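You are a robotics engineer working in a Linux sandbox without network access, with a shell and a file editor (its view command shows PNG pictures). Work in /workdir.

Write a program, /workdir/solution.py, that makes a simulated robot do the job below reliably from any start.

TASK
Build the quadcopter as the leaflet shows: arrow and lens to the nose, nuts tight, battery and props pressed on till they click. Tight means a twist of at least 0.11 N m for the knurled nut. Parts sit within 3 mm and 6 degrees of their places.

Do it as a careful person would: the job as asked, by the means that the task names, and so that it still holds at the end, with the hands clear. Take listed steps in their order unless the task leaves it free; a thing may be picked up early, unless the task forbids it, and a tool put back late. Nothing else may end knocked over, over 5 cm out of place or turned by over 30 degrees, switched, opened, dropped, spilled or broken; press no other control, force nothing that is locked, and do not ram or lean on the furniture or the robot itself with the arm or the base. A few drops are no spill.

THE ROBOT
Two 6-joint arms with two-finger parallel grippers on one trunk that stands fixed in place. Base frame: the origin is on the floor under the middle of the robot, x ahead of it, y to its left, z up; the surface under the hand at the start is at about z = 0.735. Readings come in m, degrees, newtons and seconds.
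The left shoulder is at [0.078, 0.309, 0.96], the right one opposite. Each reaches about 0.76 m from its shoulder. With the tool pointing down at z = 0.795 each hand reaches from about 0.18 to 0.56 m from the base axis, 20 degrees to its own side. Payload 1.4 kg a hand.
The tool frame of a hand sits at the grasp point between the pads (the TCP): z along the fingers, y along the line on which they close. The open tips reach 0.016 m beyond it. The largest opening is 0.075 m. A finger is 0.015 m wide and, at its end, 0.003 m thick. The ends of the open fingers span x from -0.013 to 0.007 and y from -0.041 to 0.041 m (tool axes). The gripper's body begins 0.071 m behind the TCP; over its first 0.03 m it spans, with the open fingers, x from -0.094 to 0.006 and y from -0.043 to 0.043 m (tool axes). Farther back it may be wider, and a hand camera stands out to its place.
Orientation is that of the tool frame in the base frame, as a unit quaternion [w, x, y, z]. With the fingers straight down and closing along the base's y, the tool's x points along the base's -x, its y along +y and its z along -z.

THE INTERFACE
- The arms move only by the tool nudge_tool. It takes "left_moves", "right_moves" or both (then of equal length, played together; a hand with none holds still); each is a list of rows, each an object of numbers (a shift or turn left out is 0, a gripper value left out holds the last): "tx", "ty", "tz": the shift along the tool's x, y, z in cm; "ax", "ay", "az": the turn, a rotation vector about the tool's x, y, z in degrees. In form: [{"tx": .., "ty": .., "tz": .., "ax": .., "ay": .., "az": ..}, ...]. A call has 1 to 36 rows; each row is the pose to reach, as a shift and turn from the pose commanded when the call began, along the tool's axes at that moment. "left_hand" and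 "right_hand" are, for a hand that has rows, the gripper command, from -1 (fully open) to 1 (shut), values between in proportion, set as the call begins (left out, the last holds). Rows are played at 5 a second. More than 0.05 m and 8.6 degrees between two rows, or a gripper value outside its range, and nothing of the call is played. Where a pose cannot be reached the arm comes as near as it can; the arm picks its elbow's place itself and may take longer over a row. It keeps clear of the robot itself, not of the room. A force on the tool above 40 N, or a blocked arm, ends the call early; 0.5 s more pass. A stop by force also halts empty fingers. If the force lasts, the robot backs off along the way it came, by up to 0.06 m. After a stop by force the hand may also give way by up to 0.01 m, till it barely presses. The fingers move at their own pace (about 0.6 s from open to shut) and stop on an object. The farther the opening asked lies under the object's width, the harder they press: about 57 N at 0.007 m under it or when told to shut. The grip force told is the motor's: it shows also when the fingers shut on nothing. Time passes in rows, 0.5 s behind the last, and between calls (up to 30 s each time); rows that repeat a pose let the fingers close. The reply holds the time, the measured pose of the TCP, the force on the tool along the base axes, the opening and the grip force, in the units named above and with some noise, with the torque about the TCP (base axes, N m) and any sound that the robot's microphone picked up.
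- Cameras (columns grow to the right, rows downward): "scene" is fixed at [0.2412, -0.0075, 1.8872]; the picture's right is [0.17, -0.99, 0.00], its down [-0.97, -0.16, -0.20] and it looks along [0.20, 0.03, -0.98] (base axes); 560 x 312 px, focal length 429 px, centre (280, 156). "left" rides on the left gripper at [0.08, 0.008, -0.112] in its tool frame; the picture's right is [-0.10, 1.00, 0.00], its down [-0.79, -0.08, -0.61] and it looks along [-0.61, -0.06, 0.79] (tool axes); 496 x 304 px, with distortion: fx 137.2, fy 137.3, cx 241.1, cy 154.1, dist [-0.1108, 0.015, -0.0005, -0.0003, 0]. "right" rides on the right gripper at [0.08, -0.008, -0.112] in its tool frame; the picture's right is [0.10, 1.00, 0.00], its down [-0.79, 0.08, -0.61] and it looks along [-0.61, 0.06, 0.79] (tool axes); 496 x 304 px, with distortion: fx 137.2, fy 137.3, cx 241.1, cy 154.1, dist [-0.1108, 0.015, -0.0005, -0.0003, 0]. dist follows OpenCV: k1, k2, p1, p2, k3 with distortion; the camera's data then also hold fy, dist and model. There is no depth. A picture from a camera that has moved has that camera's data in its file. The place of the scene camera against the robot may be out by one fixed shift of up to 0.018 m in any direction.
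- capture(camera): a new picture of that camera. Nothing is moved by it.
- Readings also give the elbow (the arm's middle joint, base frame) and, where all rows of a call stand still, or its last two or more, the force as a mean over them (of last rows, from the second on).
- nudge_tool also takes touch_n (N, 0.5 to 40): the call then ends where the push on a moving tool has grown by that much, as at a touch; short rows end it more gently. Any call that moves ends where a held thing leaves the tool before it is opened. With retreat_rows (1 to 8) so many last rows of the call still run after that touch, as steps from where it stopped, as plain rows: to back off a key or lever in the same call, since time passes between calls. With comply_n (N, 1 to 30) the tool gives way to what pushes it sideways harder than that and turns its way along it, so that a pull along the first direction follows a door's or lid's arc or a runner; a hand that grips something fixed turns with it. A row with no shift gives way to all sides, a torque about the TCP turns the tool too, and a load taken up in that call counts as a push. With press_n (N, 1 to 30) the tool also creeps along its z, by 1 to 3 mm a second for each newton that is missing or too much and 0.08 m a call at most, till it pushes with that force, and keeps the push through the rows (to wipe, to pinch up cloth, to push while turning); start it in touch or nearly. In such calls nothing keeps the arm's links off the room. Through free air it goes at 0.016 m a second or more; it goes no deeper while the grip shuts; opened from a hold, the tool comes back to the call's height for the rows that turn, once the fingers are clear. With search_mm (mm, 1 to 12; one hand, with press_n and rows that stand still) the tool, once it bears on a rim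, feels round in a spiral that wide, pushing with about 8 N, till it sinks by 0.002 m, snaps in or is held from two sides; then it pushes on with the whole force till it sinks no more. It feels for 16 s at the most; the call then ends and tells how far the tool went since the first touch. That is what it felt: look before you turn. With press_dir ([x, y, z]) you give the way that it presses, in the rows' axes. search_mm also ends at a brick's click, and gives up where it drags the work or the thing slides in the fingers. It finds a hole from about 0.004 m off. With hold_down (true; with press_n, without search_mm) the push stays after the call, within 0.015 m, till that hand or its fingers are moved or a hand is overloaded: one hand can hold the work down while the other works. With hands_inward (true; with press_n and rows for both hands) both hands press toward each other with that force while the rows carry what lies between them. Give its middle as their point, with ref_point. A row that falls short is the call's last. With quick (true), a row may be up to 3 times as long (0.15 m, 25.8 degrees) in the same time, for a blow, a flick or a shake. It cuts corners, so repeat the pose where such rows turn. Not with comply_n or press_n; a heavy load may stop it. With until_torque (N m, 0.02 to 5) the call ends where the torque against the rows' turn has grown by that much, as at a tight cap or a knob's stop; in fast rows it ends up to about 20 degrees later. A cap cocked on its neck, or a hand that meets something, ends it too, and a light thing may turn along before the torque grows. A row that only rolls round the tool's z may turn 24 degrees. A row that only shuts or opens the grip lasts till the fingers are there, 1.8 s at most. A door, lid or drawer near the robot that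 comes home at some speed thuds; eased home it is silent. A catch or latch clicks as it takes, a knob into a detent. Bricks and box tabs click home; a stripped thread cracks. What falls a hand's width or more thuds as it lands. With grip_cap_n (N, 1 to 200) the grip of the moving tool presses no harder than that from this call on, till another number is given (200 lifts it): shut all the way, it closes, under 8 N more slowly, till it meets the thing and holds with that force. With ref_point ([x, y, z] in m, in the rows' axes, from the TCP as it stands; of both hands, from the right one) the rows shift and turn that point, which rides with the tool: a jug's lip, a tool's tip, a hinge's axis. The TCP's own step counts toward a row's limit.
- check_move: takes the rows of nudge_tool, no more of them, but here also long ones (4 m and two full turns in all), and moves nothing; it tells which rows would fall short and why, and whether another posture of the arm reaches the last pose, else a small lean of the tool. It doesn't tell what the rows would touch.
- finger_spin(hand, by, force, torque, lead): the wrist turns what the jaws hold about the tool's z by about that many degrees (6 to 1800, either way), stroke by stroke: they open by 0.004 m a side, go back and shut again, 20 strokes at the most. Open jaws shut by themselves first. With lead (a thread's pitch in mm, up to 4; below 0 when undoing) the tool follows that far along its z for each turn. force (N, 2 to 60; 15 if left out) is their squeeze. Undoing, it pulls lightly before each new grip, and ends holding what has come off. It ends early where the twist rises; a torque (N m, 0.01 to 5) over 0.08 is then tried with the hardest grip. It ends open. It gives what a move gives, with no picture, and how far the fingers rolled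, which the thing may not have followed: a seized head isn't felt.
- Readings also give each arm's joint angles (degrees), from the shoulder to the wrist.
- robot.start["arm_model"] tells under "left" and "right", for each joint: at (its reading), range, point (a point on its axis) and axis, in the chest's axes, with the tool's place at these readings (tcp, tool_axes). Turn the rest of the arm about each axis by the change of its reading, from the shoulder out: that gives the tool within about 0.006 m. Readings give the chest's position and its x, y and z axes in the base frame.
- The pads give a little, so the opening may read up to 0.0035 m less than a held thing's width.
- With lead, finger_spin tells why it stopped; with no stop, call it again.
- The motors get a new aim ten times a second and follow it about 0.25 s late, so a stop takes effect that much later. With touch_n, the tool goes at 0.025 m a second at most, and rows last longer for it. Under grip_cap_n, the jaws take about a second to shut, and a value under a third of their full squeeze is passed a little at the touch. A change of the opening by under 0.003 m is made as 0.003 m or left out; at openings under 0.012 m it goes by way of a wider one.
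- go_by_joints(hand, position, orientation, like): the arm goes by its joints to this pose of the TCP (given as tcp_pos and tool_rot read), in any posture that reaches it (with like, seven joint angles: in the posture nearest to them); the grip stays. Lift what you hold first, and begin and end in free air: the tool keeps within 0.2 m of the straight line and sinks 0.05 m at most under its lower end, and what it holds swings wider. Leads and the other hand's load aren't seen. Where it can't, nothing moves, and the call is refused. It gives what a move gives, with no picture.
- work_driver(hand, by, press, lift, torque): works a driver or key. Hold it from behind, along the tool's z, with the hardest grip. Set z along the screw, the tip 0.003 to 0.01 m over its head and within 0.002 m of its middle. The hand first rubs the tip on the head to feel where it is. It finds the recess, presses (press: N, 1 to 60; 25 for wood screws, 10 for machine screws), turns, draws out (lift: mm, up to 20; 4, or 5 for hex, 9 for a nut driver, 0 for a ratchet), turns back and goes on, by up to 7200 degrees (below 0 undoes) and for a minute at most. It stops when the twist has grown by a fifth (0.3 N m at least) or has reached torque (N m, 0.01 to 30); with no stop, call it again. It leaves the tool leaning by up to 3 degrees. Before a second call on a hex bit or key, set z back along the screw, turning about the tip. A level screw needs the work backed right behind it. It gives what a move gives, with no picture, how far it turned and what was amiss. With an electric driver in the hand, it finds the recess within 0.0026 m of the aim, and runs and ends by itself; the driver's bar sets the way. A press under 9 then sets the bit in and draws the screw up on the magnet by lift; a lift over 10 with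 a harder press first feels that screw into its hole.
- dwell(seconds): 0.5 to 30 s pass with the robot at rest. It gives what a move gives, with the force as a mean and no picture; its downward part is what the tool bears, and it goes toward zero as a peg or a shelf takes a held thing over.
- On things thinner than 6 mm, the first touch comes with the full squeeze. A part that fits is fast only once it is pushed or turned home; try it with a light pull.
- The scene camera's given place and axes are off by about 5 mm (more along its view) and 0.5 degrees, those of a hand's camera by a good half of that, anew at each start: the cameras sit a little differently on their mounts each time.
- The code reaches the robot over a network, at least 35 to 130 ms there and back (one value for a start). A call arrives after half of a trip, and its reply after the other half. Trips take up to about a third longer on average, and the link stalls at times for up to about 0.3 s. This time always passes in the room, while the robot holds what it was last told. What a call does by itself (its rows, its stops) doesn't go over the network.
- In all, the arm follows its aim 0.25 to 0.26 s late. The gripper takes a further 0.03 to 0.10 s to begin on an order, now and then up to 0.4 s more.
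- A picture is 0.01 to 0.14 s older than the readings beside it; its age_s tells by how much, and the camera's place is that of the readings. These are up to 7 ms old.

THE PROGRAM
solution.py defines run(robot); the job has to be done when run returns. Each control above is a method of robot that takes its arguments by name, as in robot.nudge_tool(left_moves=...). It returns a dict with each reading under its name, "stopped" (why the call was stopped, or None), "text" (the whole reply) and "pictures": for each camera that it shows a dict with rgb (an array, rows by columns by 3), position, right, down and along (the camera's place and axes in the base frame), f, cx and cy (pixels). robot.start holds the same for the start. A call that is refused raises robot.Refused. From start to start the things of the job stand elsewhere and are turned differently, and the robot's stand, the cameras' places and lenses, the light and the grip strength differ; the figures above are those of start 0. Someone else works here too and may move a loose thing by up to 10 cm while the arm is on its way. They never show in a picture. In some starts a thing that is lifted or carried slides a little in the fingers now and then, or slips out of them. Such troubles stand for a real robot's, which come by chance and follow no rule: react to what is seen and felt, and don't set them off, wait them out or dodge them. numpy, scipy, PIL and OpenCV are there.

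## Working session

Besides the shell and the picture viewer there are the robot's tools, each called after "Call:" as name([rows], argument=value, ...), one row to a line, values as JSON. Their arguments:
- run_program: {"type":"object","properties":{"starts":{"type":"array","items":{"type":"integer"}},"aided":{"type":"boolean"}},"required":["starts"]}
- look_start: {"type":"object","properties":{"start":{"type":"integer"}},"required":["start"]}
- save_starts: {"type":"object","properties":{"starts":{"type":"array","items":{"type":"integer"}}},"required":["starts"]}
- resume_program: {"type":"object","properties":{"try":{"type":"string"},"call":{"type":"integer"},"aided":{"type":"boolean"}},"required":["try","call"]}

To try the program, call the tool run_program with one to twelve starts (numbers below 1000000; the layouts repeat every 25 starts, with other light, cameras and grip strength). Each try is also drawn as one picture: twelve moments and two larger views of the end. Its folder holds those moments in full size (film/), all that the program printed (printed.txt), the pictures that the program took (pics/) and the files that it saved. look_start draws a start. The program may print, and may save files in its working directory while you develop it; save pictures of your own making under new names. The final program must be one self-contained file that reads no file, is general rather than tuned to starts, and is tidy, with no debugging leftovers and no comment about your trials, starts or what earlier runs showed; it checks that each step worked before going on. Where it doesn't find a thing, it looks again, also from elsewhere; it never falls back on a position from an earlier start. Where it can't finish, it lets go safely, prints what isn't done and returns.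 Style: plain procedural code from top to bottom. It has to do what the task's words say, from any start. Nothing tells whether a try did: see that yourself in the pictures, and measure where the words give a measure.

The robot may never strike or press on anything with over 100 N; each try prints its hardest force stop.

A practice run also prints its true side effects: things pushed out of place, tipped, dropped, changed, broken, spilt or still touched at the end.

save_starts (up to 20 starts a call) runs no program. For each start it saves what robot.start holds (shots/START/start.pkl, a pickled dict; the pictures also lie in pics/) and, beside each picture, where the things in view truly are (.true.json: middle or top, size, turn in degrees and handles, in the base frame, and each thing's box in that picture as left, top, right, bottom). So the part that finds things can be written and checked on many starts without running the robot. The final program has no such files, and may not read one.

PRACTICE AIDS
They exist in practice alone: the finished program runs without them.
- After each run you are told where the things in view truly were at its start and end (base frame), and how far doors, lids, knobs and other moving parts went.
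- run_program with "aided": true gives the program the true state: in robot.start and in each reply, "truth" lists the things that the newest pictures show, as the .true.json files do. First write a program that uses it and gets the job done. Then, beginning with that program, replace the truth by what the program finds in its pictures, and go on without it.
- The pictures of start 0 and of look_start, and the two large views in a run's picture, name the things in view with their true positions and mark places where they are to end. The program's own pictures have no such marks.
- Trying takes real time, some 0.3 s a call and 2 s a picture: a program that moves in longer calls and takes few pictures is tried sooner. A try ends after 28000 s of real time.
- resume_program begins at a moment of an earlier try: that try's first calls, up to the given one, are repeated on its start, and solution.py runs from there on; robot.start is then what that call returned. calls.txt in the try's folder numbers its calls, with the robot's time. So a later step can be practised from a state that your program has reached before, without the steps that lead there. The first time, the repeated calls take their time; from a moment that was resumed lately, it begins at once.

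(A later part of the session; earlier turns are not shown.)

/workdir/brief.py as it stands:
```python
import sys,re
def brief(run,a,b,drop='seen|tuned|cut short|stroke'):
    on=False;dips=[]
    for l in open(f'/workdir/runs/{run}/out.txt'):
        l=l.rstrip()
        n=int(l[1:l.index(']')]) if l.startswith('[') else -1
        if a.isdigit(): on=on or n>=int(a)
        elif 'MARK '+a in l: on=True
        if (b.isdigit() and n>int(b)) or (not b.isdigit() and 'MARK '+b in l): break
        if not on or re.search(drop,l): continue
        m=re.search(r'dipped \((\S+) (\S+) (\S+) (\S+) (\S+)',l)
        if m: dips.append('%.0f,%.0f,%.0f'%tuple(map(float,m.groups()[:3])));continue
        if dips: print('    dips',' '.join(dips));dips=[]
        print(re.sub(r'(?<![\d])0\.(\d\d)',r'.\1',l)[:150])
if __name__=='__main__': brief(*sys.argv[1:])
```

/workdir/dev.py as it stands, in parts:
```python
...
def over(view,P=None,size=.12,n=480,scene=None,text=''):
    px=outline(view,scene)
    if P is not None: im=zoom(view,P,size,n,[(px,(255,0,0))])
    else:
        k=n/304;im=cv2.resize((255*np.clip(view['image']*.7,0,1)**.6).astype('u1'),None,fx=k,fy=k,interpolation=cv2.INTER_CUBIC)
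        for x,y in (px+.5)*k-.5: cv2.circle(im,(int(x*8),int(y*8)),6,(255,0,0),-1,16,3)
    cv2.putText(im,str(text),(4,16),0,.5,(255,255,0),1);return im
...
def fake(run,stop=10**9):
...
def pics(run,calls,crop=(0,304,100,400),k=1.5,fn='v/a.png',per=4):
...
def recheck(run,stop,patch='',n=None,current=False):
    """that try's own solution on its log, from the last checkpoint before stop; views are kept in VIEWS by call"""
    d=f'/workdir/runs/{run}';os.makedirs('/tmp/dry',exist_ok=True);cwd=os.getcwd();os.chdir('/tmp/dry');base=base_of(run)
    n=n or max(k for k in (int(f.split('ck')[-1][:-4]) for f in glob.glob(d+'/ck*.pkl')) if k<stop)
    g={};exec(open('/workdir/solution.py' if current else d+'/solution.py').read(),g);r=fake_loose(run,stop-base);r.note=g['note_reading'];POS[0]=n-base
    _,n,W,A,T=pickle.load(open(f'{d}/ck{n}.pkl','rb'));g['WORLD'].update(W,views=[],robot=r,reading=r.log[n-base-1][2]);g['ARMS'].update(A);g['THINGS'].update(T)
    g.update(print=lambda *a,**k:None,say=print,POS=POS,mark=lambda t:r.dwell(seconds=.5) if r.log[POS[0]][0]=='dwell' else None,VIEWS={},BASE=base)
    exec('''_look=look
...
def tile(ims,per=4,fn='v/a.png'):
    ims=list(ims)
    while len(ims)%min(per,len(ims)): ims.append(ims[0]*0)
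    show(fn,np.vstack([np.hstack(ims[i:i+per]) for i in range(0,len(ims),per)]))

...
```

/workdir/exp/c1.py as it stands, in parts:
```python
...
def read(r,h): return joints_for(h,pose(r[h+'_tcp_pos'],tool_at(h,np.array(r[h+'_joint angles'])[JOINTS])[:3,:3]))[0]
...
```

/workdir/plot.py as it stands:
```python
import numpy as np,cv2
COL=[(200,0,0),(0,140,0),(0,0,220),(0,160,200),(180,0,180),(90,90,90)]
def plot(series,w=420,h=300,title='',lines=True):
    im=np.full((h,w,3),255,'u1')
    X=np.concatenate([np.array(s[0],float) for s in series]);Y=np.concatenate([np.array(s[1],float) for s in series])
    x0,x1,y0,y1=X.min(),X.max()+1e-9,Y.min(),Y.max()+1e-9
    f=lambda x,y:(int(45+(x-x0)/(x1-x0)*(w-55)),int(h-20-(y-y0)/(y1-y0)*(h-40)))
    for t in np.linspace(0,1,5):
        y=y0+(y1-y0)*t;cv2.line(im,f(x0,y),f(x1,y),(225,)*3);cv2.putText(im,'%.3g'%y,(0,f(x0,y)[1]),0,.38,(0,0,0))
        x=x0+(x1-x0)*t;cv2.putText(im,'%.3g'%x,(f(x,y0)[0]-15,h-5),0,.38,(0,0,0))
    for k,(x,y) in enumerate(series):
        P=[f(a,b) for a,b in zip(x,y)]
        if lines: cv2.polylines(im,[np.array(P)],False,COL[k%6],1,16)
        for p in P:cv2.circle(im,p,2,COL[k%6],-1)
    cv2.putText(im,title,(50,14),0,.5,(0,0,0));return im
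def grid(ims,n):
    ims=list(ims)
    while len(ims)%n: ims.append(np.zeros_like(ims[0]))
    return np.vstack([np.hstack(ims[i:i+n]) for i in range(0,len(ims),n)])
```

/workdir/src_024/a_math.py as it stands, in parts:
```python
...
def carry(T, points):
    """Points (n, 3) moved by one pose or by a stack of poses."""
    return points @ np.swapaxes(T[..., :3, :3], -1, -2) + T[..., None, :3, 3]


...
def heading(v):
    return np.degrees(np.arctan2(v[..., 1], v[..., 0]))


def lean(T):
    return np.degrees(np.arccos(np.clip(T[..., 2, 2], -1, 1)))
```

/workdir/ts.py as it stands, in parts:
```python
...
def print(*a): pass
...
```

```bash
cd /workdir && sed -n 120,200p dev.py; cat runs/024_start116/printed.txt | head -50; cat ov.py; cat ts.py; cat tp.py; cat ideal.py; python3 brief.py 024_start109 0 130
```

```text
    ims=list(ims)
    while len(ims)%min(per,len(ims)): ims.append(ims[0]*0)
    show(fn,np.vstack([np.hstack(ims[i:i+per]) for i in range(0,len(ims),per)]))

def fake_loose(run,stop):
    """like fake, but keeps in step with the log at every capture"""
    r=fake(run,stop);log=r.log
    def move(**kw):
        if POS[0]>=min(len(log),stop): raise End('end')
        if log[POS[0]][0]!='capture': POS[0]+=1
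        i=POS[0]-1
        while log[i][0]=='capture' or isinstance(log[i][2],str): i-=1
        return unpack(log[i][2])
    def capture(**kw):
        while True:
            if POS[0]>=min(len(log),stop): raise End('end')
            POS[0]+=1
            if log[POS[0]-1][0]=='capture': break
            r.note(log[POS[0]-1][2])
        if log[POS[0]-1][1]!=kw: raise End('other camera at %d'%POS[0])
        return unpack(log[POS[0]-1][2])
    r.capture=capture;r.nudge_tool=r.go_by_joints=r.dwell=move
    return r
exec(open('dev.py').read())
run=sys.argv[1];ks=[int(a) for a in sys.argv[3:]]
g=recheck(run,max(ks)+1,n=max(k for k in (int(f.split('ck')[-1][:-4]) for f in glob.glob(f'runs/{run}/ck*.pkl')) if k<min(ks)));V=g['VIEWS'];print(list(V))
ims=[]
for k in ks:
    k=min(V,key=lambda j:abs(j-k));v=V[k];P=carry(v['scene']['fingers'][1],np.array([[0,0,.02]]))[0]
    ims.append(over(v,P,float(sys.argv[2]),400,text=k))
tile(ims,4)
# survey test: ts.py RUN... ; replays the pictures of the survey with the current code and compares with the truth
exec(open('td.py').read())
say=print
def print(*a): pass
def load2(run):
    robot=fake_loose(run,10**9);robot.note=note_reading;begin_belief(robot.start);WORLD.pop('bare',0);begin_arms(robot);assert find_board()
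    views=[];log=robot.log;last=None
    for i in range(POS[0],len(log)):
        n,k,r=log[i]
        if n=='capture':
            h=k['camera'];views.append(digest(h,unpack(r)['pictures'][h]))
            if len(views)==16: break
        elif not isinstance(r,str): note_reading(r)
    return views
if __name__=='__main__':
  for run in sys.argv[2:]:
    s=int(run.split('start')[1]);t0=time.time();views=load2(run);find_parts(views);parts=true_parts(s)
    pickle.dump((WORLD['stand'],{n:(t['T'],t['known']) for n,t in THINGS.items()},{h:a['errors'] for h,a in ARMS.items()}),open('found%d.pkl'%(s%25),'wb'))
    say('==',run,len(views),'%.0f s'%(time.time()-t0))
    for n,t in THINGS.items():
        if re.search(sys.argv[1],n):
            bv=best_views(views,t['T'][:3,3],3)
            say('  ',n,t['known'] and compare(t['kind'],t['T'],parts),'%.2f'%likeness(n,t['T'],bv)[1] if t['known'] else '',[round(float(hole_shows(v,t['T'])),2) for v in bv] if 'nut' in n else '')
# offline plan test: tp.py N... (foundN.pkl) or tp.py runs/X/ckN.pkl ...
exec(open("td.py").read())
say=print;OUT=[]
def print(*a):
    if a[0]=='NOPLAN': OUT.append('**NONE '+a[1]+'**')
    if a[0]=='PLAN': OUT.append('%s:%.1f%s%.0f>%.0f%s'%(a[1].replace(' prop','').replace(' ','')[:3]+a[1][-1]*a[1][-1].isdigit(),a[5],a[2][0].upper(),a[7],a[8],'m' if 'arm' in a[1] and a[6]>20 else '' if a[3] is not False else '_'))
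def mark(*a): pass
def take(name,move): OUT.append('<skew%d>'%move['skew']) if move['skew'] else 0;return True
def set_down(name,T): THINGS[name]['T']=rested(THINGS[name]['kind'],T)
def fasten(name):
    t=THINGS[name];t['T']=goal_of(name)
    if t['kind']=='nut':
        a=best_arc(name);OUT.append("**NOSWING**" if a is None else "[%s%d/%.0f]"%(a["hand"][0],a["start"]-a["end"],180-lean(a["grasp"])))
    t.update(placed=True,fast=True)
def setup(s):
    begin_belief(fake('011_start1').start);WORLD.pop('bare',0)
    if s.isdigit():
        WORLD['stand'],th,err=pickle.load(open('found%s.pkl'%s,'rb'))
        for h in ARMS: ARMS[h]['errors']=err[h]
        for n,(T,k) in th.items(): THINGS[n].update(T=T,known=k)
    else:
        _,n,W,A,T=pickle.load(open(s,'rb'));WORLD.update(W);ARMS.update(A);THINGS.update(T)
    THINGS['frame'].update(placed=True,seat=np.eye(4))
def find_again(name): OUT.append('**LOST '+name+'**');return False
if __name__=='__main__':
  for s in sys.argv[1:]:
    setup(s);t0=time.time();OUT.clear();build()
    say(s,-WORLD['stand'][:2,3],'%.0f s'%(time.time()-t0),' '.join(OUT),flush=True)
# runs solution.py from a checkpoint on an ideal kinematic robot with stubbed vision, to catch exceptions
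import sys,os
exec(open('/workdir/dev.py').read())
def ideal(ckfile,patch=''):
    os.makedirs('/tmp/dry',exist_ok=True);os.chdir('/tmp/dry')
    if os.path.exists('out.txt'): os.remove('out.txt')
    g={};exec(open('/workdir/solution.py').read(),g)
    key,n,W,A,T=pickle.load(open(ckfile,'rb'));S={h:dict(T=tool_at(h,A[h]['command']),o=A[h]['opening'],g=-1) for h in SIDE};t=[key[0]*1000]
    def reply(**k):
        r={'time_s':t[0],'stopped':None,'text':'',**k}
        for h in SIDE:
            q=joints_for(h,S[h]['T'])-SLACK;X=tool_at(h,q)
            r.update({h+'_tcp_pos':X[:3,3],h+'_joint angles':np.insert(q,2,0),h+'_opening':S[h]['o'],h+'_wrist_force':np.zeros(3),h+'_ft_torque':np.zeros(3),h+'_grip_force':9.})
        return r
    def nudge_tool(**k):
        for h in SIDE:
            if h+'_moves' in k:
                rows=k[h+'_moves'];assert len(rows)<=36
                Ts=[np.eye(4)]+[pose(np.array([m['tx'],m['ty'],m['tz']])/100,Rotation.from_rotvec([m['ax'],m['ay'],m['az']],degrees=True).as_matrix()) for m in rows]
                for a,b in zip(Ts,Ts[1:]): assert np.less(gap_between(a,b),np.array([50,8.6])*(3 if k.get('quick') else 1)).all(),gap_between(a,b)
                S[h]['T']=S[h]['T']@Ts[-1];t[0]+=.2*len(rows)+.6
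                if h+'_hand' in k: S[h]['o']=max(.0375*(1-k[h+'_hand']),.015)
        if 'until_torque' in k:
            h='left' if 'left_moves' in k else 'right';S[h]['T']=S[h]['T']@inverse(Ts[-1])@Ts[1];return reply(stopped='torque')
        return reply(heard='snap' if k.get('quick') and len(rows)>=10 and len(rows)<=12 and 'left_hand' not in k and 'right_hand' not in k else None)
    def go(hand,position,orientation,like):
        w,x,y,z=orientation;S[hand]['T']=pose(position,Rotation.from_quat([x,y,z,w]).as_matrix());return reply()
    robot=types.SimpleNamespace(start=reply(),Refused=Refused,nudge_tool=nudge_tool,go_by_joints=go,capture=lambda camera:reply(),dwell=lambda seconds:reply(),check_move=None,finger_spin=None)
    exec('''
import collections
def look(hand): return {'fits':collections.defaultdict(lambda:(50,.9,0),{n:(50,.9,0) for n in THINGS}),'T':camera_pose(hand),'hand':hand}
def is_there(n,v): return True
def is_seated(*a): return True
def begin_arms(robot):
    WORLD['robot']=robot
    for a in ARMS.values(): a['friction']=np.zeros(6)
_res=resumed
def resumed(robot):
    _,n,W,A,T=pickle.load(open(CK,'rb'));WORLD.update({'clicks':0,**W},robot=robot,views=[]);ARMS.update(A);THINGS.update(T);THINGS['frame']['seat']=np.eye(4);begin_arms(robot);note_reading(robot.start);return True
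LOAD_FRICTION=LOAD_FRICTION*0
_rs=resists
def resists(*a): return _rs(*a) or True
''',g);g['CK']=ckfile;exec(patch,g)
    g['run'](robot);return open('out.txt').read()
if __name__=='__main__': print(ideal(os.path.abspath(sys.argv[1])))
[39] missing ()
[40] MARK arm 1 t=108 real=234
[40] PLAN arm 1 left (29 -29) 1 2.8 16.0 50 50
[42] there? 74 .86 .40 ((.41 .39 (2.2 .40)))
[45] down (-.78 -.96 -.76 .13 .10 -.21) (-.42 1.1 .30) gap 16.0 (24 40 121 -31 88 1.0)
[49] lifted (23 .78 .54) (.37 .16 .01 -.40 .37 .15) 15.0 (1.1 .69)
[51] over (19.7 .70 .27) (852 .76 1.6) (-3.1 .80 18.6 .85 .92 .24) (30 55 69 7.6 79 -6.5)
    dips 1,-2,1 4,-2,1 -3,1,-6
[71]    down (-2.7 -.84 27 .33 .26 -.04) (.89 .21 .31)
[72]    down (-.54 -.00 16.6 .17 .11 .09) (.52 -.49 -.80)
[73]    down (-1.9 1.1 1.9 .26 .28 .09) (-1.4 .58 -.31)
[74]    down (-.06 .33 -.43 .06 -.07 .09) (-1.4 .58 -.41)
[77] seated? 31 .03 (-.09 .31 -.79 .21 -.08 .09)
[77] PLAN arm 1 left (29 -29) 1 3.1 16.0 50 50
[79] there? 62 .21 .06 ((.19 90 (150 144)))
[117] NOPLAN arm 1 None
[121] NOPLAN arm 1 None
[122] MARK end t=340 real=741
[124] Not done: arm 1, arm 2, arm 3, arm 4, clamp, driver, camera, autopilot, deck, nut 1, nut 2, nut 3, nut 4, battery, green prop 1, green prop 2, o
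[124] real 748 s cpu 98 s
```

View /workdir/runs/024_start109/film.png

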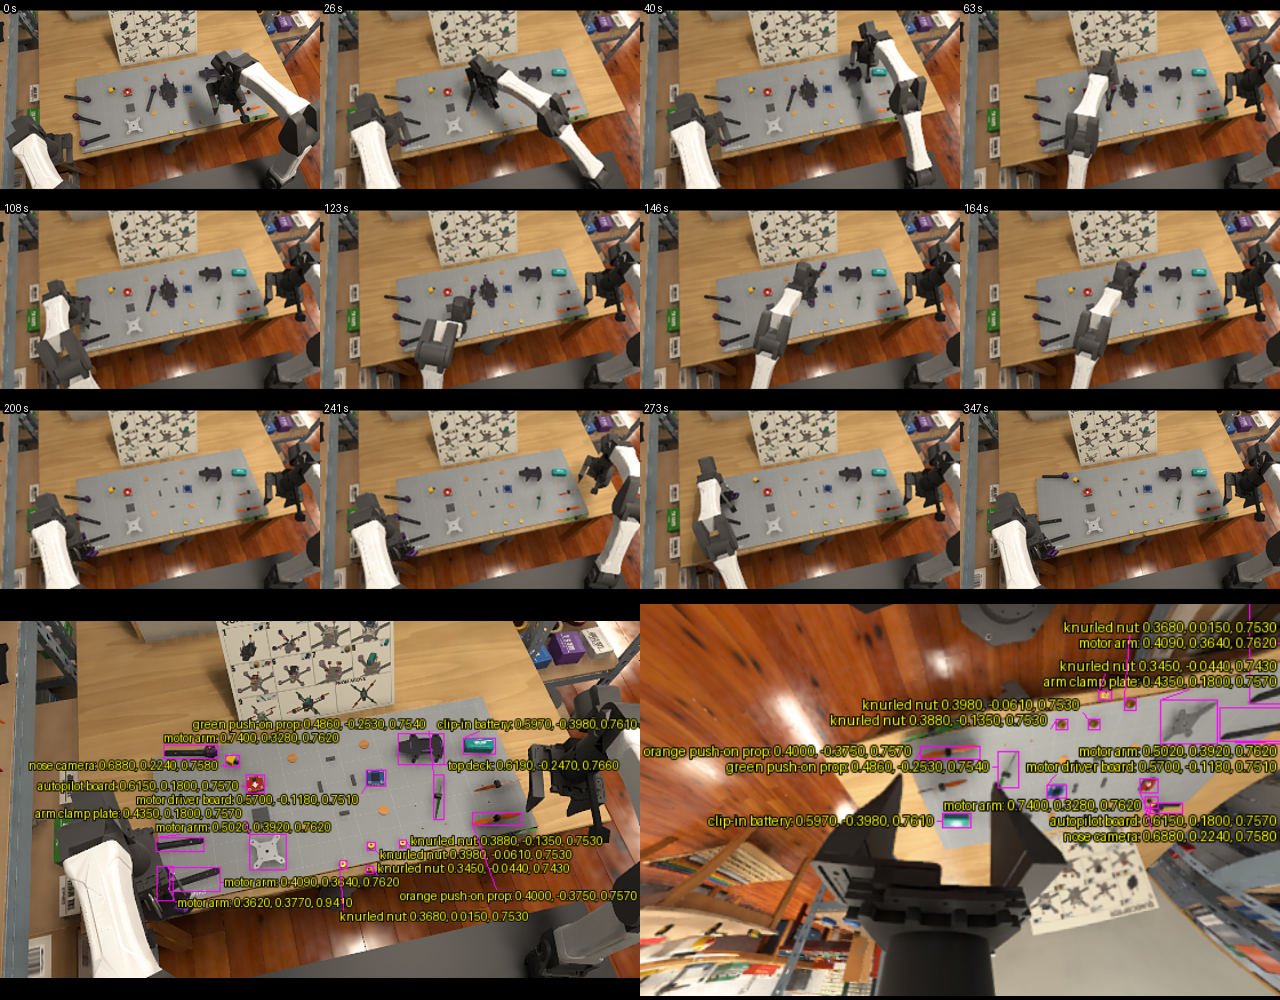

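```bash
cd /workdir && cat > /tmp/a.py <<'E'
exec(open('dev.py').read())
r=fake('024_start109')
for i in range(70,80):
    n,k,rep=r.log[i]
    print(i+1,n,{a:b for a,b in k.items() if 'moves' not in a},[rep.get(x) for x in('left_tcp_pos','left_opening','left_grip_force','left_wrist_force')] if n!='capture' else '')
pics('024_start109',[51,66,77,79],crop=(40,304,100,400),k=1.4,per=4)
E
python3 /tmp/a.py; grep -n "" runs/024_start109/out.txt | sed -n 1,30p | cut -c1-160
```

```text
71 nudge_tool {} [[0.5852, -0.0351, 0.7961], 0.015, 60.2, [0.9, 0.2, 0.3]]
72 nudge_tool {} [[0.5872, -0.0343, 0.7852], 0.015, 59.8, [0.5, -0.5, -0.8]]
73 nudge_tool {} [[0.5858, -0.0333, 0.7704], 0.015, 59.7, [-1.4, 0.6, -0.3]]
74 nudge_tool {} [[0.5875, -0.034, 0.7679], 0.015, 60.4, [-1.4, 0.6, -0.4]]
75 nudge_tool {'left_hand': 0.3866666666666666} [[0.5875, -0.0345, 0.7683], 0.0179, 0.0, [-0.8, 0.7, 0.3]]
76 nudge_tool {} [[0.5817, -0.0308, 0.8081], 0.0179, 0.0, [1.7, -0.2, -1.4]]
77 capture {'camera': 'left'} 
78 nudge_tool {'left_hand': 0.1466666666666666} [[0.612, -0.0592, 0.8137], 0.0181, 0.1, [2.7, -0.7, -1.5]]
79 capture {'camera': 'left'} 
80 nudge_tool {} [[0.3223, 0.3688, 0.9927], 0.0183, 0.2, [-0.2, -0.2, -1.6]]
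1:[39] missing ()
2:[40] MARK arm 1 t=108 real=234
3:[40] PLAN arm 1 left (29 -29) 1 2.8 16.0 50 50
4:[42] there? 74 0.86 0.40 ((0.41 0.39 (2.2 0.40)))
5:[45] down (-0.78 -0.96 -0.76 0.13 0.10 -0.21) (-0.42 1.1 0.30) gap 16.0 (24 40 121 -31 88 1.0)
6:[49] lifted (23 0.78 0.54) (0.37 0.16 0.01 -0.40 0.37 0.15) 15.0 (1.1 0.69)
7:[51] over (19.7 0.70 0.27) (852 0.76 1.6) (-3.1 0.80 18.6 0.85 0.92 0.24) (30 55 69 7.6 79 -6.5)
8:[53]  seen (21 0.66 0.26) (831 0.71 2.6) (0.00 0.00)
9:[57]   tuned 4 (0.07 0.10 0.18) (1.2 -0.82 6.3 -0.19 -0.58 0.18)
10:[58]   dipped (1.2 -2.1 0.80 -0.03 -0.44 0.16) (-0.70 0.39 -0.21)
11:[59]   dipped (3.5 -1.9 0.91 -0.34 -0.84 0.18) (-0.92 0.08 2.0)
12:[61]  seen (19.4 0.78 0.24) (863 0.72 1.6) (-0.00 0.00)
13:[69]   tuned 7 (2.7 0.35 0.04) (-1.2 0.62 4.4 1.3 0.18 0.03)
14:[70]   dipped (-3.1 1.2 -5.9 1.5 0.61 -0.07) (-1.6 1.2 -0.71)
15:[71]    down (-2.7 -0.84 27 0.33 0.26 -0.04) (0.89 0.21 0.31)
16:[72]    down (-0.54 -0.00 16.6 0.17 0.11 0.09) (0.52 -0.49 -0.80)
17:[73]    down (-1.9 1.1 1.9 0.26 0.28 0.09) (-1.4 0.58 -0.31)
18:[74]    down (-0.06 0.33 -0.43 0.06 -0.07 0.09) (-1.4 0.58 -0.41)
19:[77] seated? 31 0.03 (-0.09 0.31 -0.79 0.21 -0.08 0.09)
20:[77] PLAN arm 1 left (29 -29) 1 3.1 16.0 50 50
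21:[79] there? 62 0.21 0.06 ((0.19 90 (150 144)))
22:[117] NOPLAN arm 1 None
23:[121] NOPLAN arm 1 None
24:[122] MARK end t=340 real=741
25:[124] Not done: arm 1, arm 2, arm 3, arm 4, clamp, driver, camera, autopilot, deck, nut 1, nut 2, nut 3, nut 4, battery, green prop 1, green prop 2, orange p
26:[124] real 748 s cpu 98 s
```

View /workdir/v/a.png

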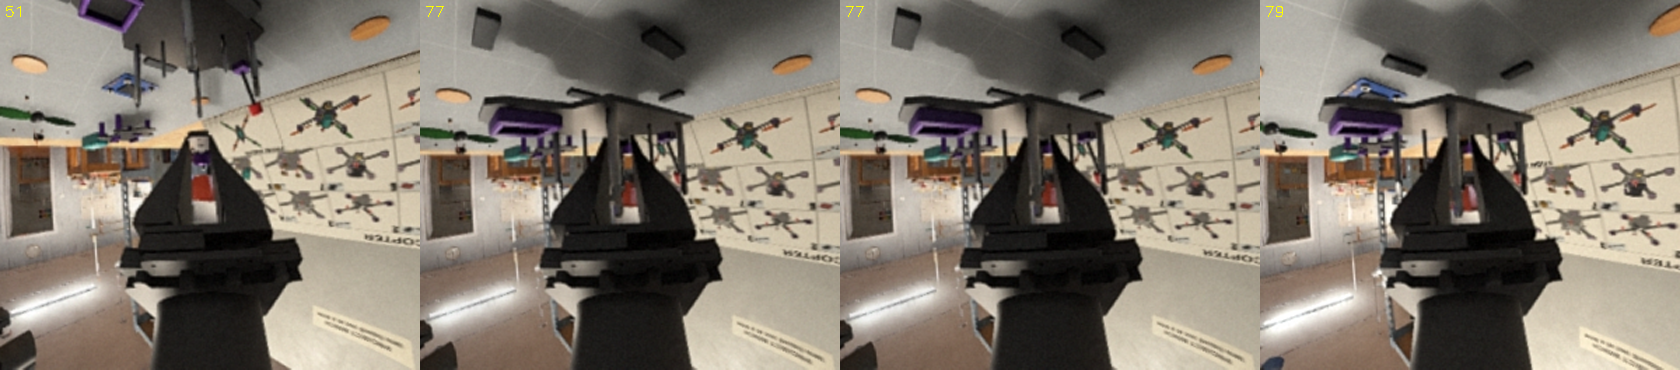

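```bash
cd /workdir && python3 brief.py 024_start108 40 135 'tuned|cut short|stroke' | head -90
```

```text
[41] there? 120 .76 .51 ((.50 .40 (.79 .45)))
[44] down (-1.4 -.20 -1.2 -.20 .55 -.08) (-1.1 .60 -.52) gap 16.0 (17.4 67 54 23 66 -29)
[48] lifted (117 .56 .31) (-.37 .11 .19 -.38 -.18 -.49) 40 (1.4 .83)
[53] there? 120 .75 .52 ((.51 .15 (.61 .15)))
[53] PLAN arm 1 left False 2 5.5 28 45 45
[55] there? 150 .93 .74 ((.73 .26 (.48 .23)))
[58] down (-.93 1.6 -2.4 .29 .21 .06) (1.7 -.20 -.07) gap 16.0 (3.4 69 53 12.2 102 16.2)
[59] down (2.2 -.15 1.2 -.05 .10 .31) (-.18 .40 -1.4) gap 16.0 (3.2 68 55 10.8 102 15.7)
[63] lifted (97 .92 .61) (-1.2 .06 -.27 -.21 .13 .15) 27 (3.3 .49)
[68] there? 140 .86 .68 ((.68 .22 (.66 .21)))
[68] PLAN arm 1 left (-29 29) 1 2.0 16.0 35 35
[70] there? 165 .75 .67 ((.67 .46 (.31 .40)))
[73] down (-.25 2.1 -.89 .28 .31 .30) (-1.0 .90 .48) gap 16.0 (32 42 101 6.7 111 39)
[77] lifted (160 .72 .66) (-.11 -.45 -.03 .90 -.19 .46) 15.1 (.90 .63)
[79] over (155 .66 .65) (488 .83 4.2) (.10 4.1 24 .53 .52 .43) (34 48 72 23 83 -5.4)
[81] arm 1 has slid in the fingers
[81]  seen (3.3 1.00 .14) (541 .86 1.4) (.00 .00)
    dips -2,2,-10
[90]    down (16.5 -12.1 103 -6.7 -8.9 -.40) (-8.4 4.9 20)
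[91]    down (-1.5 -1.7 89 .41 .21 -1.6) (-.20 .50 -.20)
[92] TEXT stopped in row 5 (left hand): the force on the tool passed its limit at 40 N (the readings are from after the stop); the commanded pose is n
[93]    down (.45 .94 75 .29 .79 .05) (-.49 .80 -.41)
[94]    down (2.7 -1.1 80 -.93 -1.1 .23) (-2.9 2.5 7.5)
[95]    down (-.57 -4.1 80 -.76 -1.5 -1.8) (-2.0 1.3 5.7)
[96]    down (5.7 .14 80 -.86 -1.3 1.9) (-3.0 2.6 5.1)
[97]    down (1.6 -2.8 80 -.79 -1.4 -1.9) (-3.8 2.4 6.7)
[98]    down (3.8 1.4 80 -.99 -1.3 1.9) (-2.8 2.5 7.4)
[99] TEXT stopped in row 3 (left hand): the force on the tool passed its limit at 40 N (the readings are from after the stop); the commanded pose is n
[100]   pressed 6 6 (12.7 -.90 88 -2.8 -3.1 1.9) (-.51 -.70 .39) 15.1
[104] seated? 46 .28 (12.4 -.58 88 -2.9 -3.1 2.1)
[104] PLAN arm 1 left (-29 29) 1 2.2 16.0 34 30
[106] there? 123 .19 -.13 ((.41 91 (160 122)))
[110] PLAN arm 1 right (-29 -29) 1 2.3 16.0 37 35
[113] there? 133 .17 .29 ((.72 92 (165 134)))
[113] PLAN arm 1 left False 2 5.7 28 30 52
[116] there? 82 .82 .55 ((.58 91 (1.3 1.2)))
[119] down (.24 .08 -1.4 -.10 -.00 .10) (-2.6 .11 .25) gap 16.0 (18.3 69 54 48 60 78)
[123] lifted (95 .65 1.1) (-.54 .02 -.47 .07 -.20 .06) 27 (1.7 .23)
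[128] there? 150 .87 .67 ((.66 .34 (.36 .33)))
[128] PLAN arm 1 right (-29 -29) 1 1.9 16.0 15.0 14.9
[131] there? 154 .09 .08 ((.31 .50 (15.9 .49)))
[135] PLAN arm 1 right (-29 -29) 1 1.9 16.0 15.0 14.9
```

View /workdir/runs/024_start108/film.png

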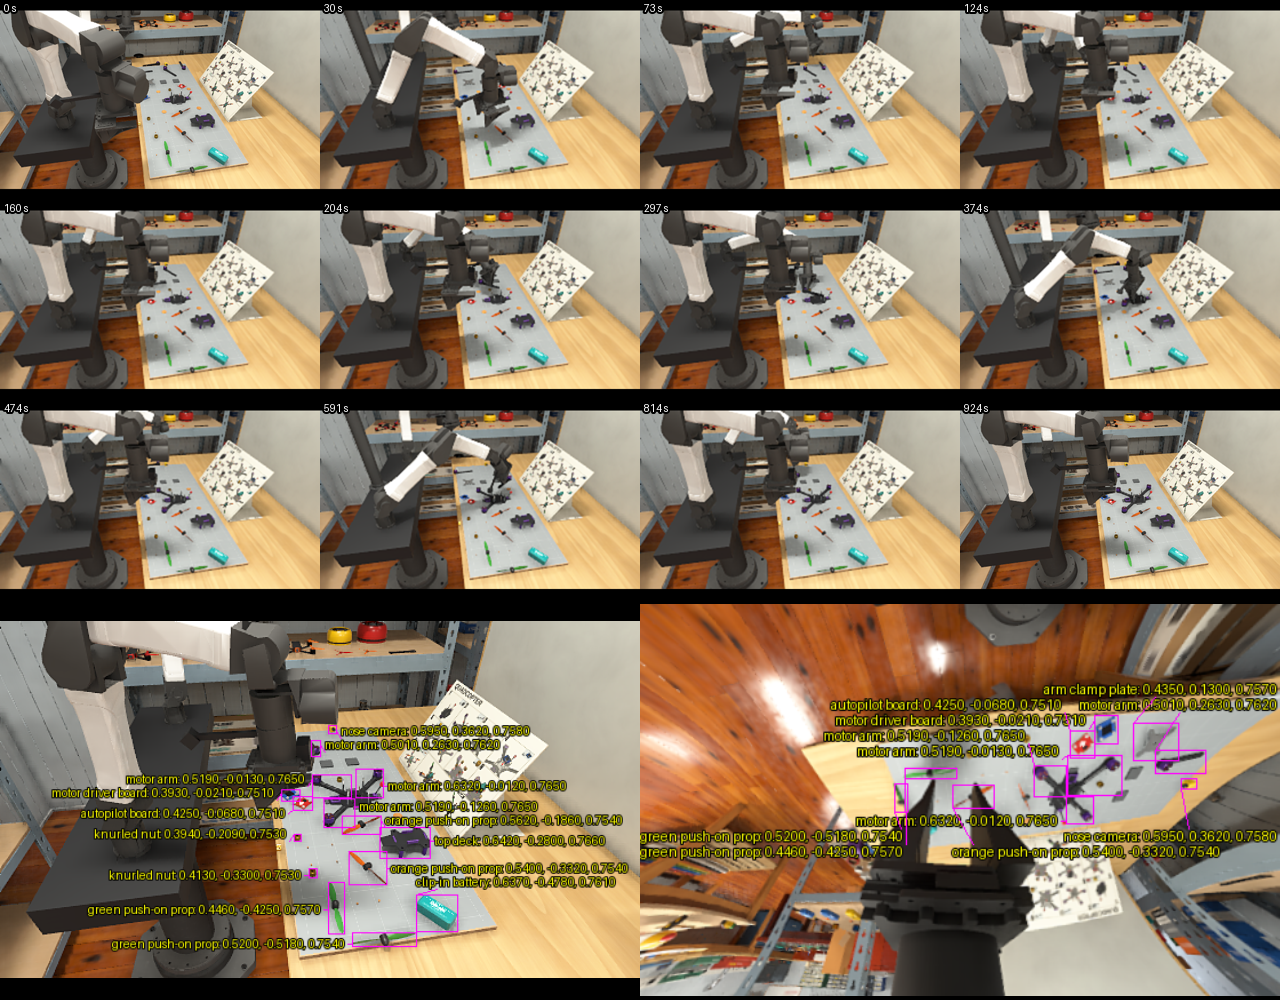

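```bash
cd /workdir && python3 brief.py 024_start108 277 310 'tuned|cut short|stroke'; cat > /tmp/a.py <<'E'
exec(open('dev.py').read())
g=recheck('024_start108',82,n=39);V=g['VIEWS'];print(list(V))
ims=[over(V[k],carry(V[k]['scene']['fingers'][1],np.array([[0,0,.0]]))[0],.16,400,text=k) for k in list(V)[-2:]]
g=recheck('024_start108',302,n=277);V=g['VIEWS'];print(list(V))
for k in V:
    T=V[k]['scene']['arm 4'][1];print(k,T[:3,3]*1e3,heading(T[:3,0]),lean(T),V[k]['fits'].get('arm 4'))
    ims.append(over(V[k],carry(T,np.array([[.04,0,.0]]))[0],.22,400,text=k))
tile(ims[:12],4)
E
timeout 500 python3 /tmp/a.py
```

```text
[277] MARK arm 4 t=680 real=1013
[277] PLAN arm 4 left False 2 5.1 16.0 .12 .00
[280] there? 127 .88 .72 ((.72 .25 (.44 .35)))
[283] down (-.67 -.69 -1.2 .15 .63 -.27) (-1.8 .01 .76) gap 16.0 (.78 43 97 38 90 8.1)
[287] lifted (150 .72 1.0) (-.25 .39 .11 -1.0 -.22 -.56) 15.1 (1.7 1.3)
[292] there? 144 .91 .74 ((.73 1.0 (.42 .95)))
[292] PLAN arm 4 left (29 -29) 1 3.9 16.0 50 50
[295] there? 103 .62 .09 ((.37 5.1 (180 174)))
[299] PLAN arm 4 left (29 -29) 1 3.9 16.0 50 50
[301] there? 102 .58 .06 ((.34 4.9 (180 170)))
[305] PLAN arm 4 left (29 -29) 1 3.9 16.0 50 50
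[307] there? 101 .66 .07 ((.37 5.6 (183 173)))
[41, 43, 48, 53, 55, 57, 63, 68, 70, 72, 77, 79, 81]
[280, 282, 287, 292, 295, 297, 299, 301]
280 [-122.5   359.55   -0.09] -176.0165568285205 0.09835035193070503 (np.float64(126.50473755568031), np.float64(0.8829508882143733), np.float64(4.968850774083423))
282 [-122.56  359.6    -0.1 ] -176.02891169505983 0.044940698509882436 (np.float64(146.566194585175), np.float64(0.8302912281015244), np.float64(2.9025564609179137))
287 [-122.69  360.27   33.93] -175.52668869175403 0.9674643700981879 (np.float64(150.22406228783026), np.float64(0.7242138420867775), np.float64(1.0493046408741575))
292 [-78.96 371.31  -0.01] -83.96807366620996 0.10227936653042105 (np.float64(143.94549367251648), np.float64(0.9068742828386965), np.float64(1.3381364765772177))
295 [-78.95 371.5   -0.06] -83.8852365476119 0.07280340122572379 (np.float64(103.33926277328698), np.float64(0.615248094261159), np.float64(0.46805653323092516))Traceback (most recent call last):
  File "/tmp/a.py", line 6, in <module>
    T=V[k]['scene']['arm 4'][1];print(k,T[:3,3]*1e3,heading(T[:3,0]),lean(T),V[k]['fits'].get('arm 4'))
      ~~~~~~~~~~~~~^^^^^^^^^
KeyError: 'arm 4'
```

View /workdir/v/a.png

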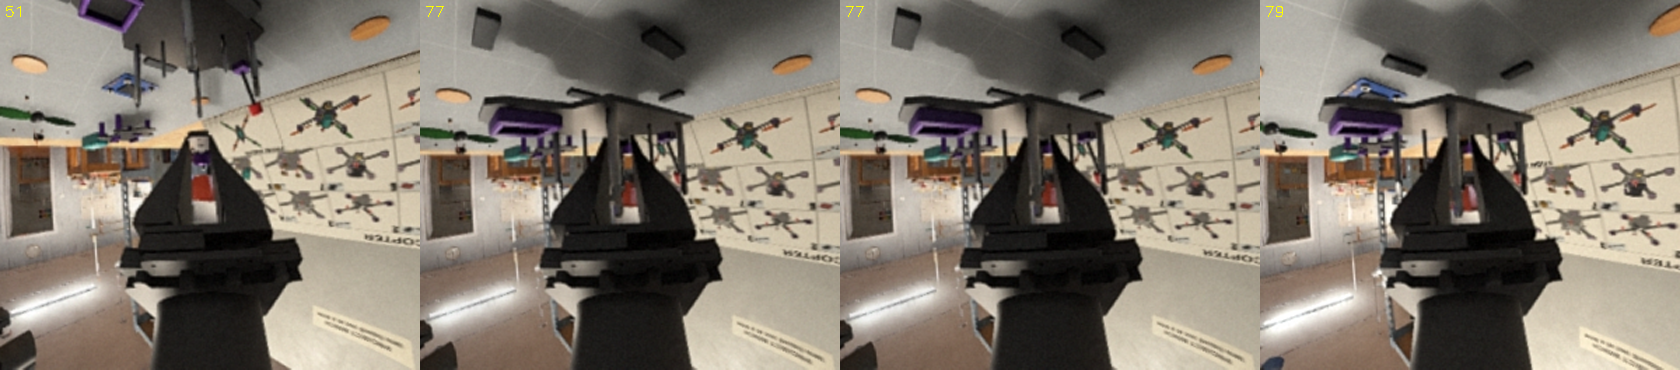

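```bash
cd /workdir && cat > /tmp/a.py <<'E'
exec(open('dev.py').read())
g=recheck('024_start108',82,n=39);V=g['VIEWS'];print(list(V))
ims=[over(V[k],carry(V[k]['scene']['fingers'][1],np.array([[0,0,.0]]))[0],.16,400,text=k) for k in list(V)[-2:]]
g=recheck('024_start108',296,n=277);V=g['VIEWS'];print(list(V))
for k in (292,295):
    T=V[k]['scene']['arm 4'][1]
    ims.append(over(V[k],carry(T,np.array([[.02,0,.0]]))[0],.18,400,text=k))
tile(ims[:12],4)
E
timeout 500 python3 /tmp/a.py
```

```text
[41, 43, 48, 53, 55, 57, 63, 68, 70, 72, 77, 79, 81]
[280, 282, 287, 292, 295]
```

View /workdir/v/a.png

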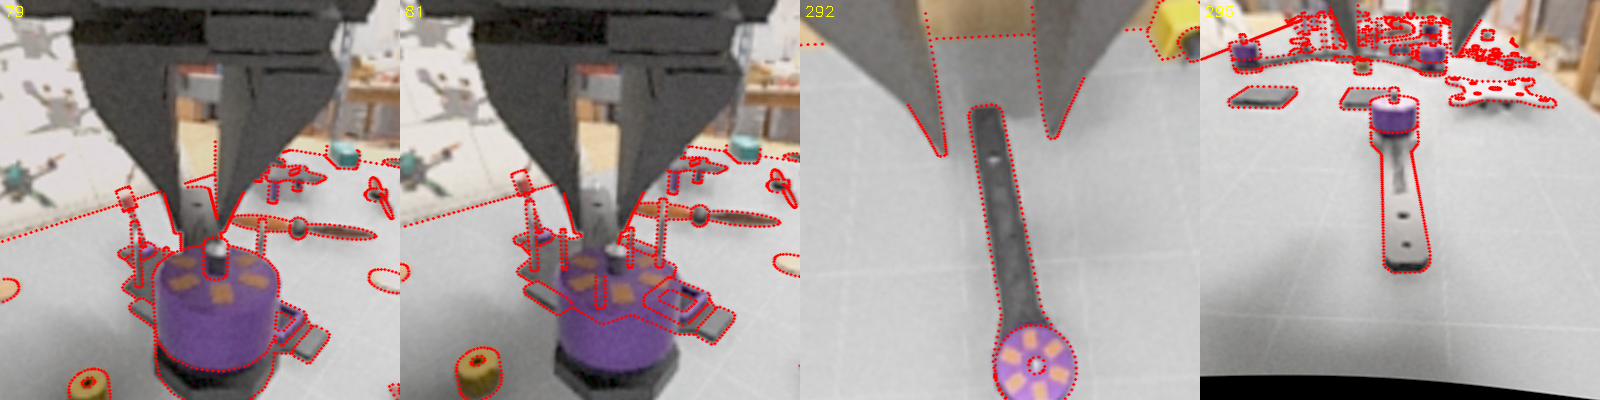

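```bash
cd /workdir && python3 brief.py 024_start110 598 740 'tuned|cut short|stroke' | head -60
```

```text
[598] MARK battery t=1586 real=3714
[598] PLAN battery right (.00 .00) 1 1.5 32 15.0 15.0
[600] there? 75 .62 .80 ((.80 .28 (.77 1.3)))
[603] down (.13 .99 .06 .06 -.10 -.07) (-.30 -.19 -.50) gap 16.0 (-16.1 57 67 46 82 -20)
[607] lifted (73 .80 .63) (.19 -.19 .01 .53 .22 .66) 31 (.09 .86)
[609] over (75 .90 1.3) (964 .81 3.5) (-1.4 1.6 22 -.31 -.18 .55) (22 43 76 50 93 27)
[611]  seen (74 .89 .89) (1016 .81 3.4) (.00 .00)
    dips -0,-0,-7
[618]    down (.01 .34 1.6 -.07 .04 -.05) (.36 -.02 3.2)
[619]   pressed 16 16 (-.19 .85 1.6 -.08 .04 .05) (.16 -.41 1.8) 31
[620] TEXT heard: snap
[620]   pressed 24 24 (-.11 .53 .26 -.13 -.09 .03) (-1.8 .67 .98) 31
[624] seated? 77 .86 (-.22 .08 .51 .02 .29 -.10)
[625] MARK green prop 1 t=1639 real=3820
[625] PLAN green prop 1 right False 3 7.2 20.0 1.9 9.0
[627] there? 100 .96 .38 ((.39 89 (.19 3.5)))
[630] down (-1.4 .23 -.70 -.05 -.11 -.00) (-.38 1.1 2.5) gap 16.0 (-29 65 53 62 83 -95)
[634] lifted (113 .86 2.6) (.37 -.06 .47 1.1 .07 .40) 18.9 (.36 1.1)
[639] there? 96 .95 .43 ((.42 90 (.23 .14)))
[639] PLAN green prop 1 left False 2 5.1 14.4 30 46
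[642] there? 93 .00 -.19 ()
[646] PLAN green prop 1 left False 2 5.2 14.4 30 46
[648] there? 91 .98 .30 ((.30 90 (.17 .70)))
[651] down (-.18 1.8 -7.1 .46 .41 .07) (-.01 .10 1.5) gap 16.0 (39 63 66 60 62 63)
[652] down (-1.1 2.5 -5.7 .83 .43 -.18) (-1.5 1.3 2.1) gap 16.0 (39 64 66 59 62 63)
[653] down (-1.5 2.8 -5.4 1.2 .47 .40) (1.6 -1.1 2.2) gap 16.0 (39 64 66 59 62 62)
[658] lifted (122 .55 23) (-2.6 .81 -1.7 -1.1 -1.0 3.1) 22 (5.0 3.8)
[659] TEXT heard: thud, thud, thud, thud
[661] TEXT heard: thud, thud, thud, thud
[663] there? 115 .00 -.26 ()
[736] MARK end t=1912 real=4169
[738] Not done: green prop 1, green prop 2, orange prop 1, orange prop 2.
[738] real 4172 s cpu 255 s
```

View /workdir/runs/024_start110/film.png

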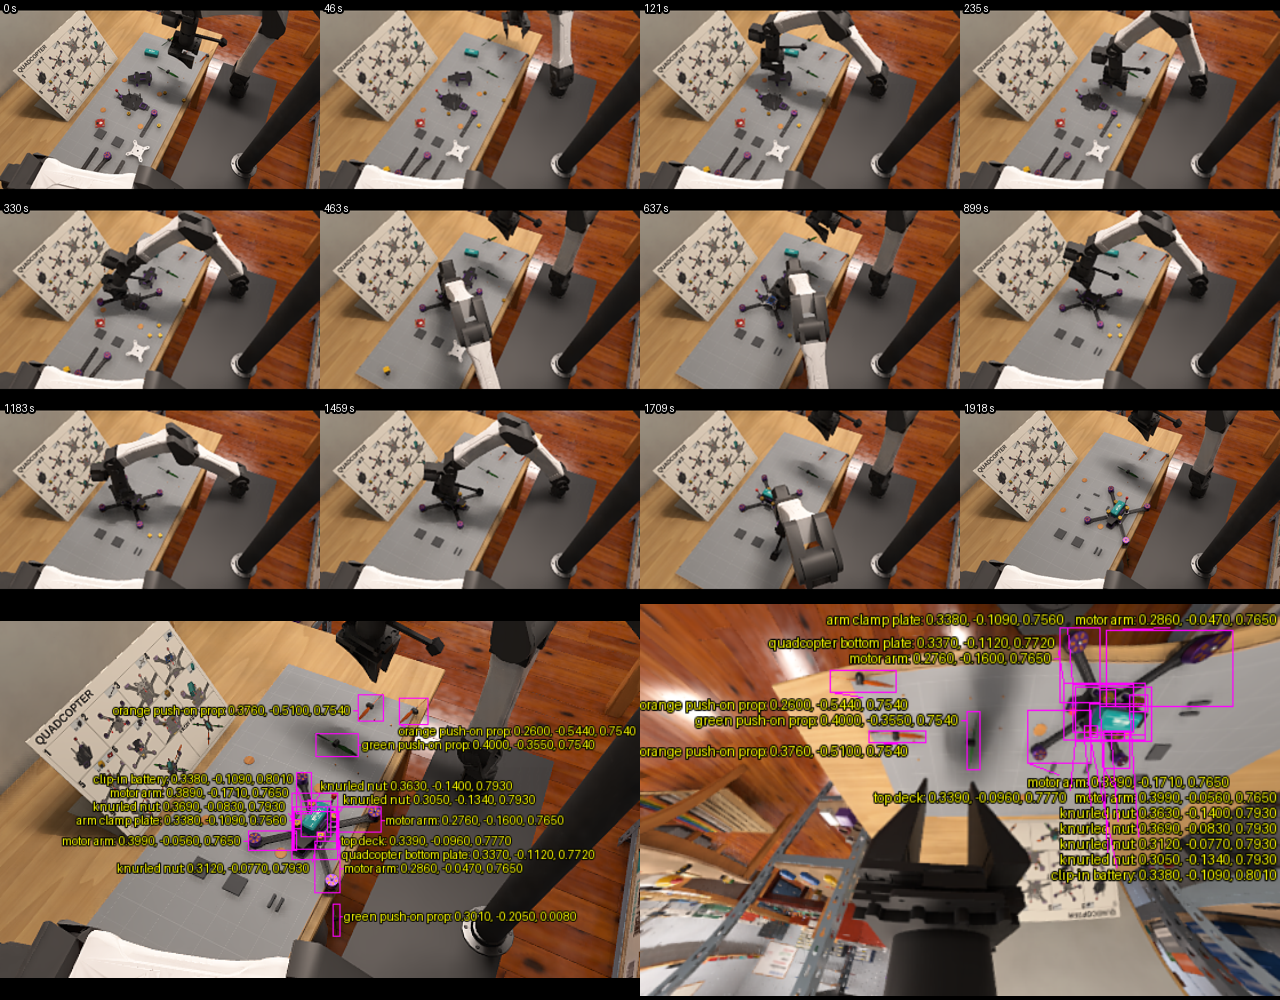

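```bash
cd /workdir && cat > /tmp/a.py <<'E'
exec(open('dev.py').read())
g=recheck('024_start110',659,n=625);V=g['VIEWS'];print(list(V))
ims=[]
for k in list(V)[-5:]:
    print(k,{a:np.round(b,2) for a,b in V[k]['fits'].items()})
for k in (642,648,650,658):
    ims.append(over(V[k],carry(V[k]['scene']['fingers'][1],np.array([[0,0,.03]]))[0],.22,400,text=k))
tile(ims[:12],4)
for k in V:
    if 'green prop 1' in V[k]['scene']: T=V[k]['scene']['green prop 1'][1];print(k,T[:3,3]*1e3,heading(T[:3,0]),lean(T))
r=fake('024_start110')
for i in range(650,662):
    n,k,rep=r.log[i]
    print(i+1,n,{a:b for a,b in k.items() if 'moves' not in a},[rep.get(x) for x in('left_tcp_pos','left_opening','left_grip_force','left_wrist_force')] if n!='capture' else '')
E
timeout 500 python3 /tmp/a.py
```

```text
[627, 629, 634, 639, 642, 644, 646, 648, 650, 658]
644 {'fingers': array([49.48,  0.91,  1.13]), 'board': array([387.99,   0.87,   2.74])}
646 {'fingers': array([61.61,  0.92,  1.25]), 'board': array([588.8 ,   0.78,   2.9 ])}
648 {'fingers': array([60.6 ,  0.88,  1.57]), 'board': array([636.75,   0.86,   2.8 ]), 'green prop 1': array([91.31,  0.98,  0.4 ])}
650 {'fingers': array([61.54,  0.89,  1.57]), 'board': array([646.96,   0.86,   5.92]), 'green prop 1': array([111.3 ,   0.97,   2.15])}
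658 {'fingers': array([48.6 ,  0.71,  1.34]), 'board': array([639.14,   0.59,  11.37]), 'green prop 1': array([122.32,   0.55,  22.44])}
627 [   7.06 -442.75    7.03] 71.22525203879557 87.38159470930071
629 [   7.11 -442.92    6.78] 71.28418907176814 87.21706055844331
634 [  11.61 -444.76   44.22] 71.32100499496141 85.55787798713615
639 [-175.5   137.54    7.07] 120.79910295074492 90.30082630222412
642 [-175.53  137.55    7.07] 120.79988382693708 90.30171139448882
648 [-163.84   62.58    7.2 ] 118.75870605252166 90.53192093520148
650 [-163.94   62.67    6.9 ] 118.66817643915283 90.76389241933587
658 [-168.68   67.95   27.11] 115.89003058233575 90.15569208632043
651 nudge_tool {} [[0.3236, -0.0585, 0.7717], 0.03, 0.1, [0.0, 0.1, 1.5]]
652 nudge_tool {} [[0.3245, -0.0593, 0.7703], 0.03, 0.0, [-1.5, 1.2, 2.1]]
653 nudge_tool {} [[0.3249, -0.0596, 0.77], 0.03, 0.0, [1.7, -1.0, 2.2]]
654 nudge_tool {} [[0.3235, -0.0585, 0.7701], 0.03, 0.1, [-0.3, -0.7, 2.3]]
655 nudge_tool {'left_hand': 1.0, 'grip_cap_n': 10} [[0.3255, -0.0609, 0.7696], 0.0229, 10.8, [0.2, -0.9, 2.2]]
656 nudge_tool {'grip_cap_n': 200, 'left_hand': 1} [[0.3257, -0.0607, 0.7695], 0.0222, 58.4, [-0.5, -0.5, 2.5]]
657 nudge_tool {} [[0.3173, -0.0533, 0.7902], 0.0222, 58.4, [-0.9, -0.1, -4.0]]
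658 capture {'camera': 'left'} 
659 nudge_tool {} [[0.4461, 0.0444, 0.8056], 0.0222, 58.2, [-0.1, 0.6, -0.6]]
660 nudge_tool {} [[0.4416, 0.0361, 0.7843], 0.0218, 56.7, [-0.1, -0.3, 1.3]]
661 nudge_tool {'left_hand': 0.18933333333333324} [[0.4464, 0.0371, 0.7838], 0.03, 0.1, [-0.1, -0.4, 1.1]]
662 nudge_tool {} [[0.4474, 0.0373, 0.8453], 0.03, 0.1, [-0.3, 0.9, -0.2]]
```

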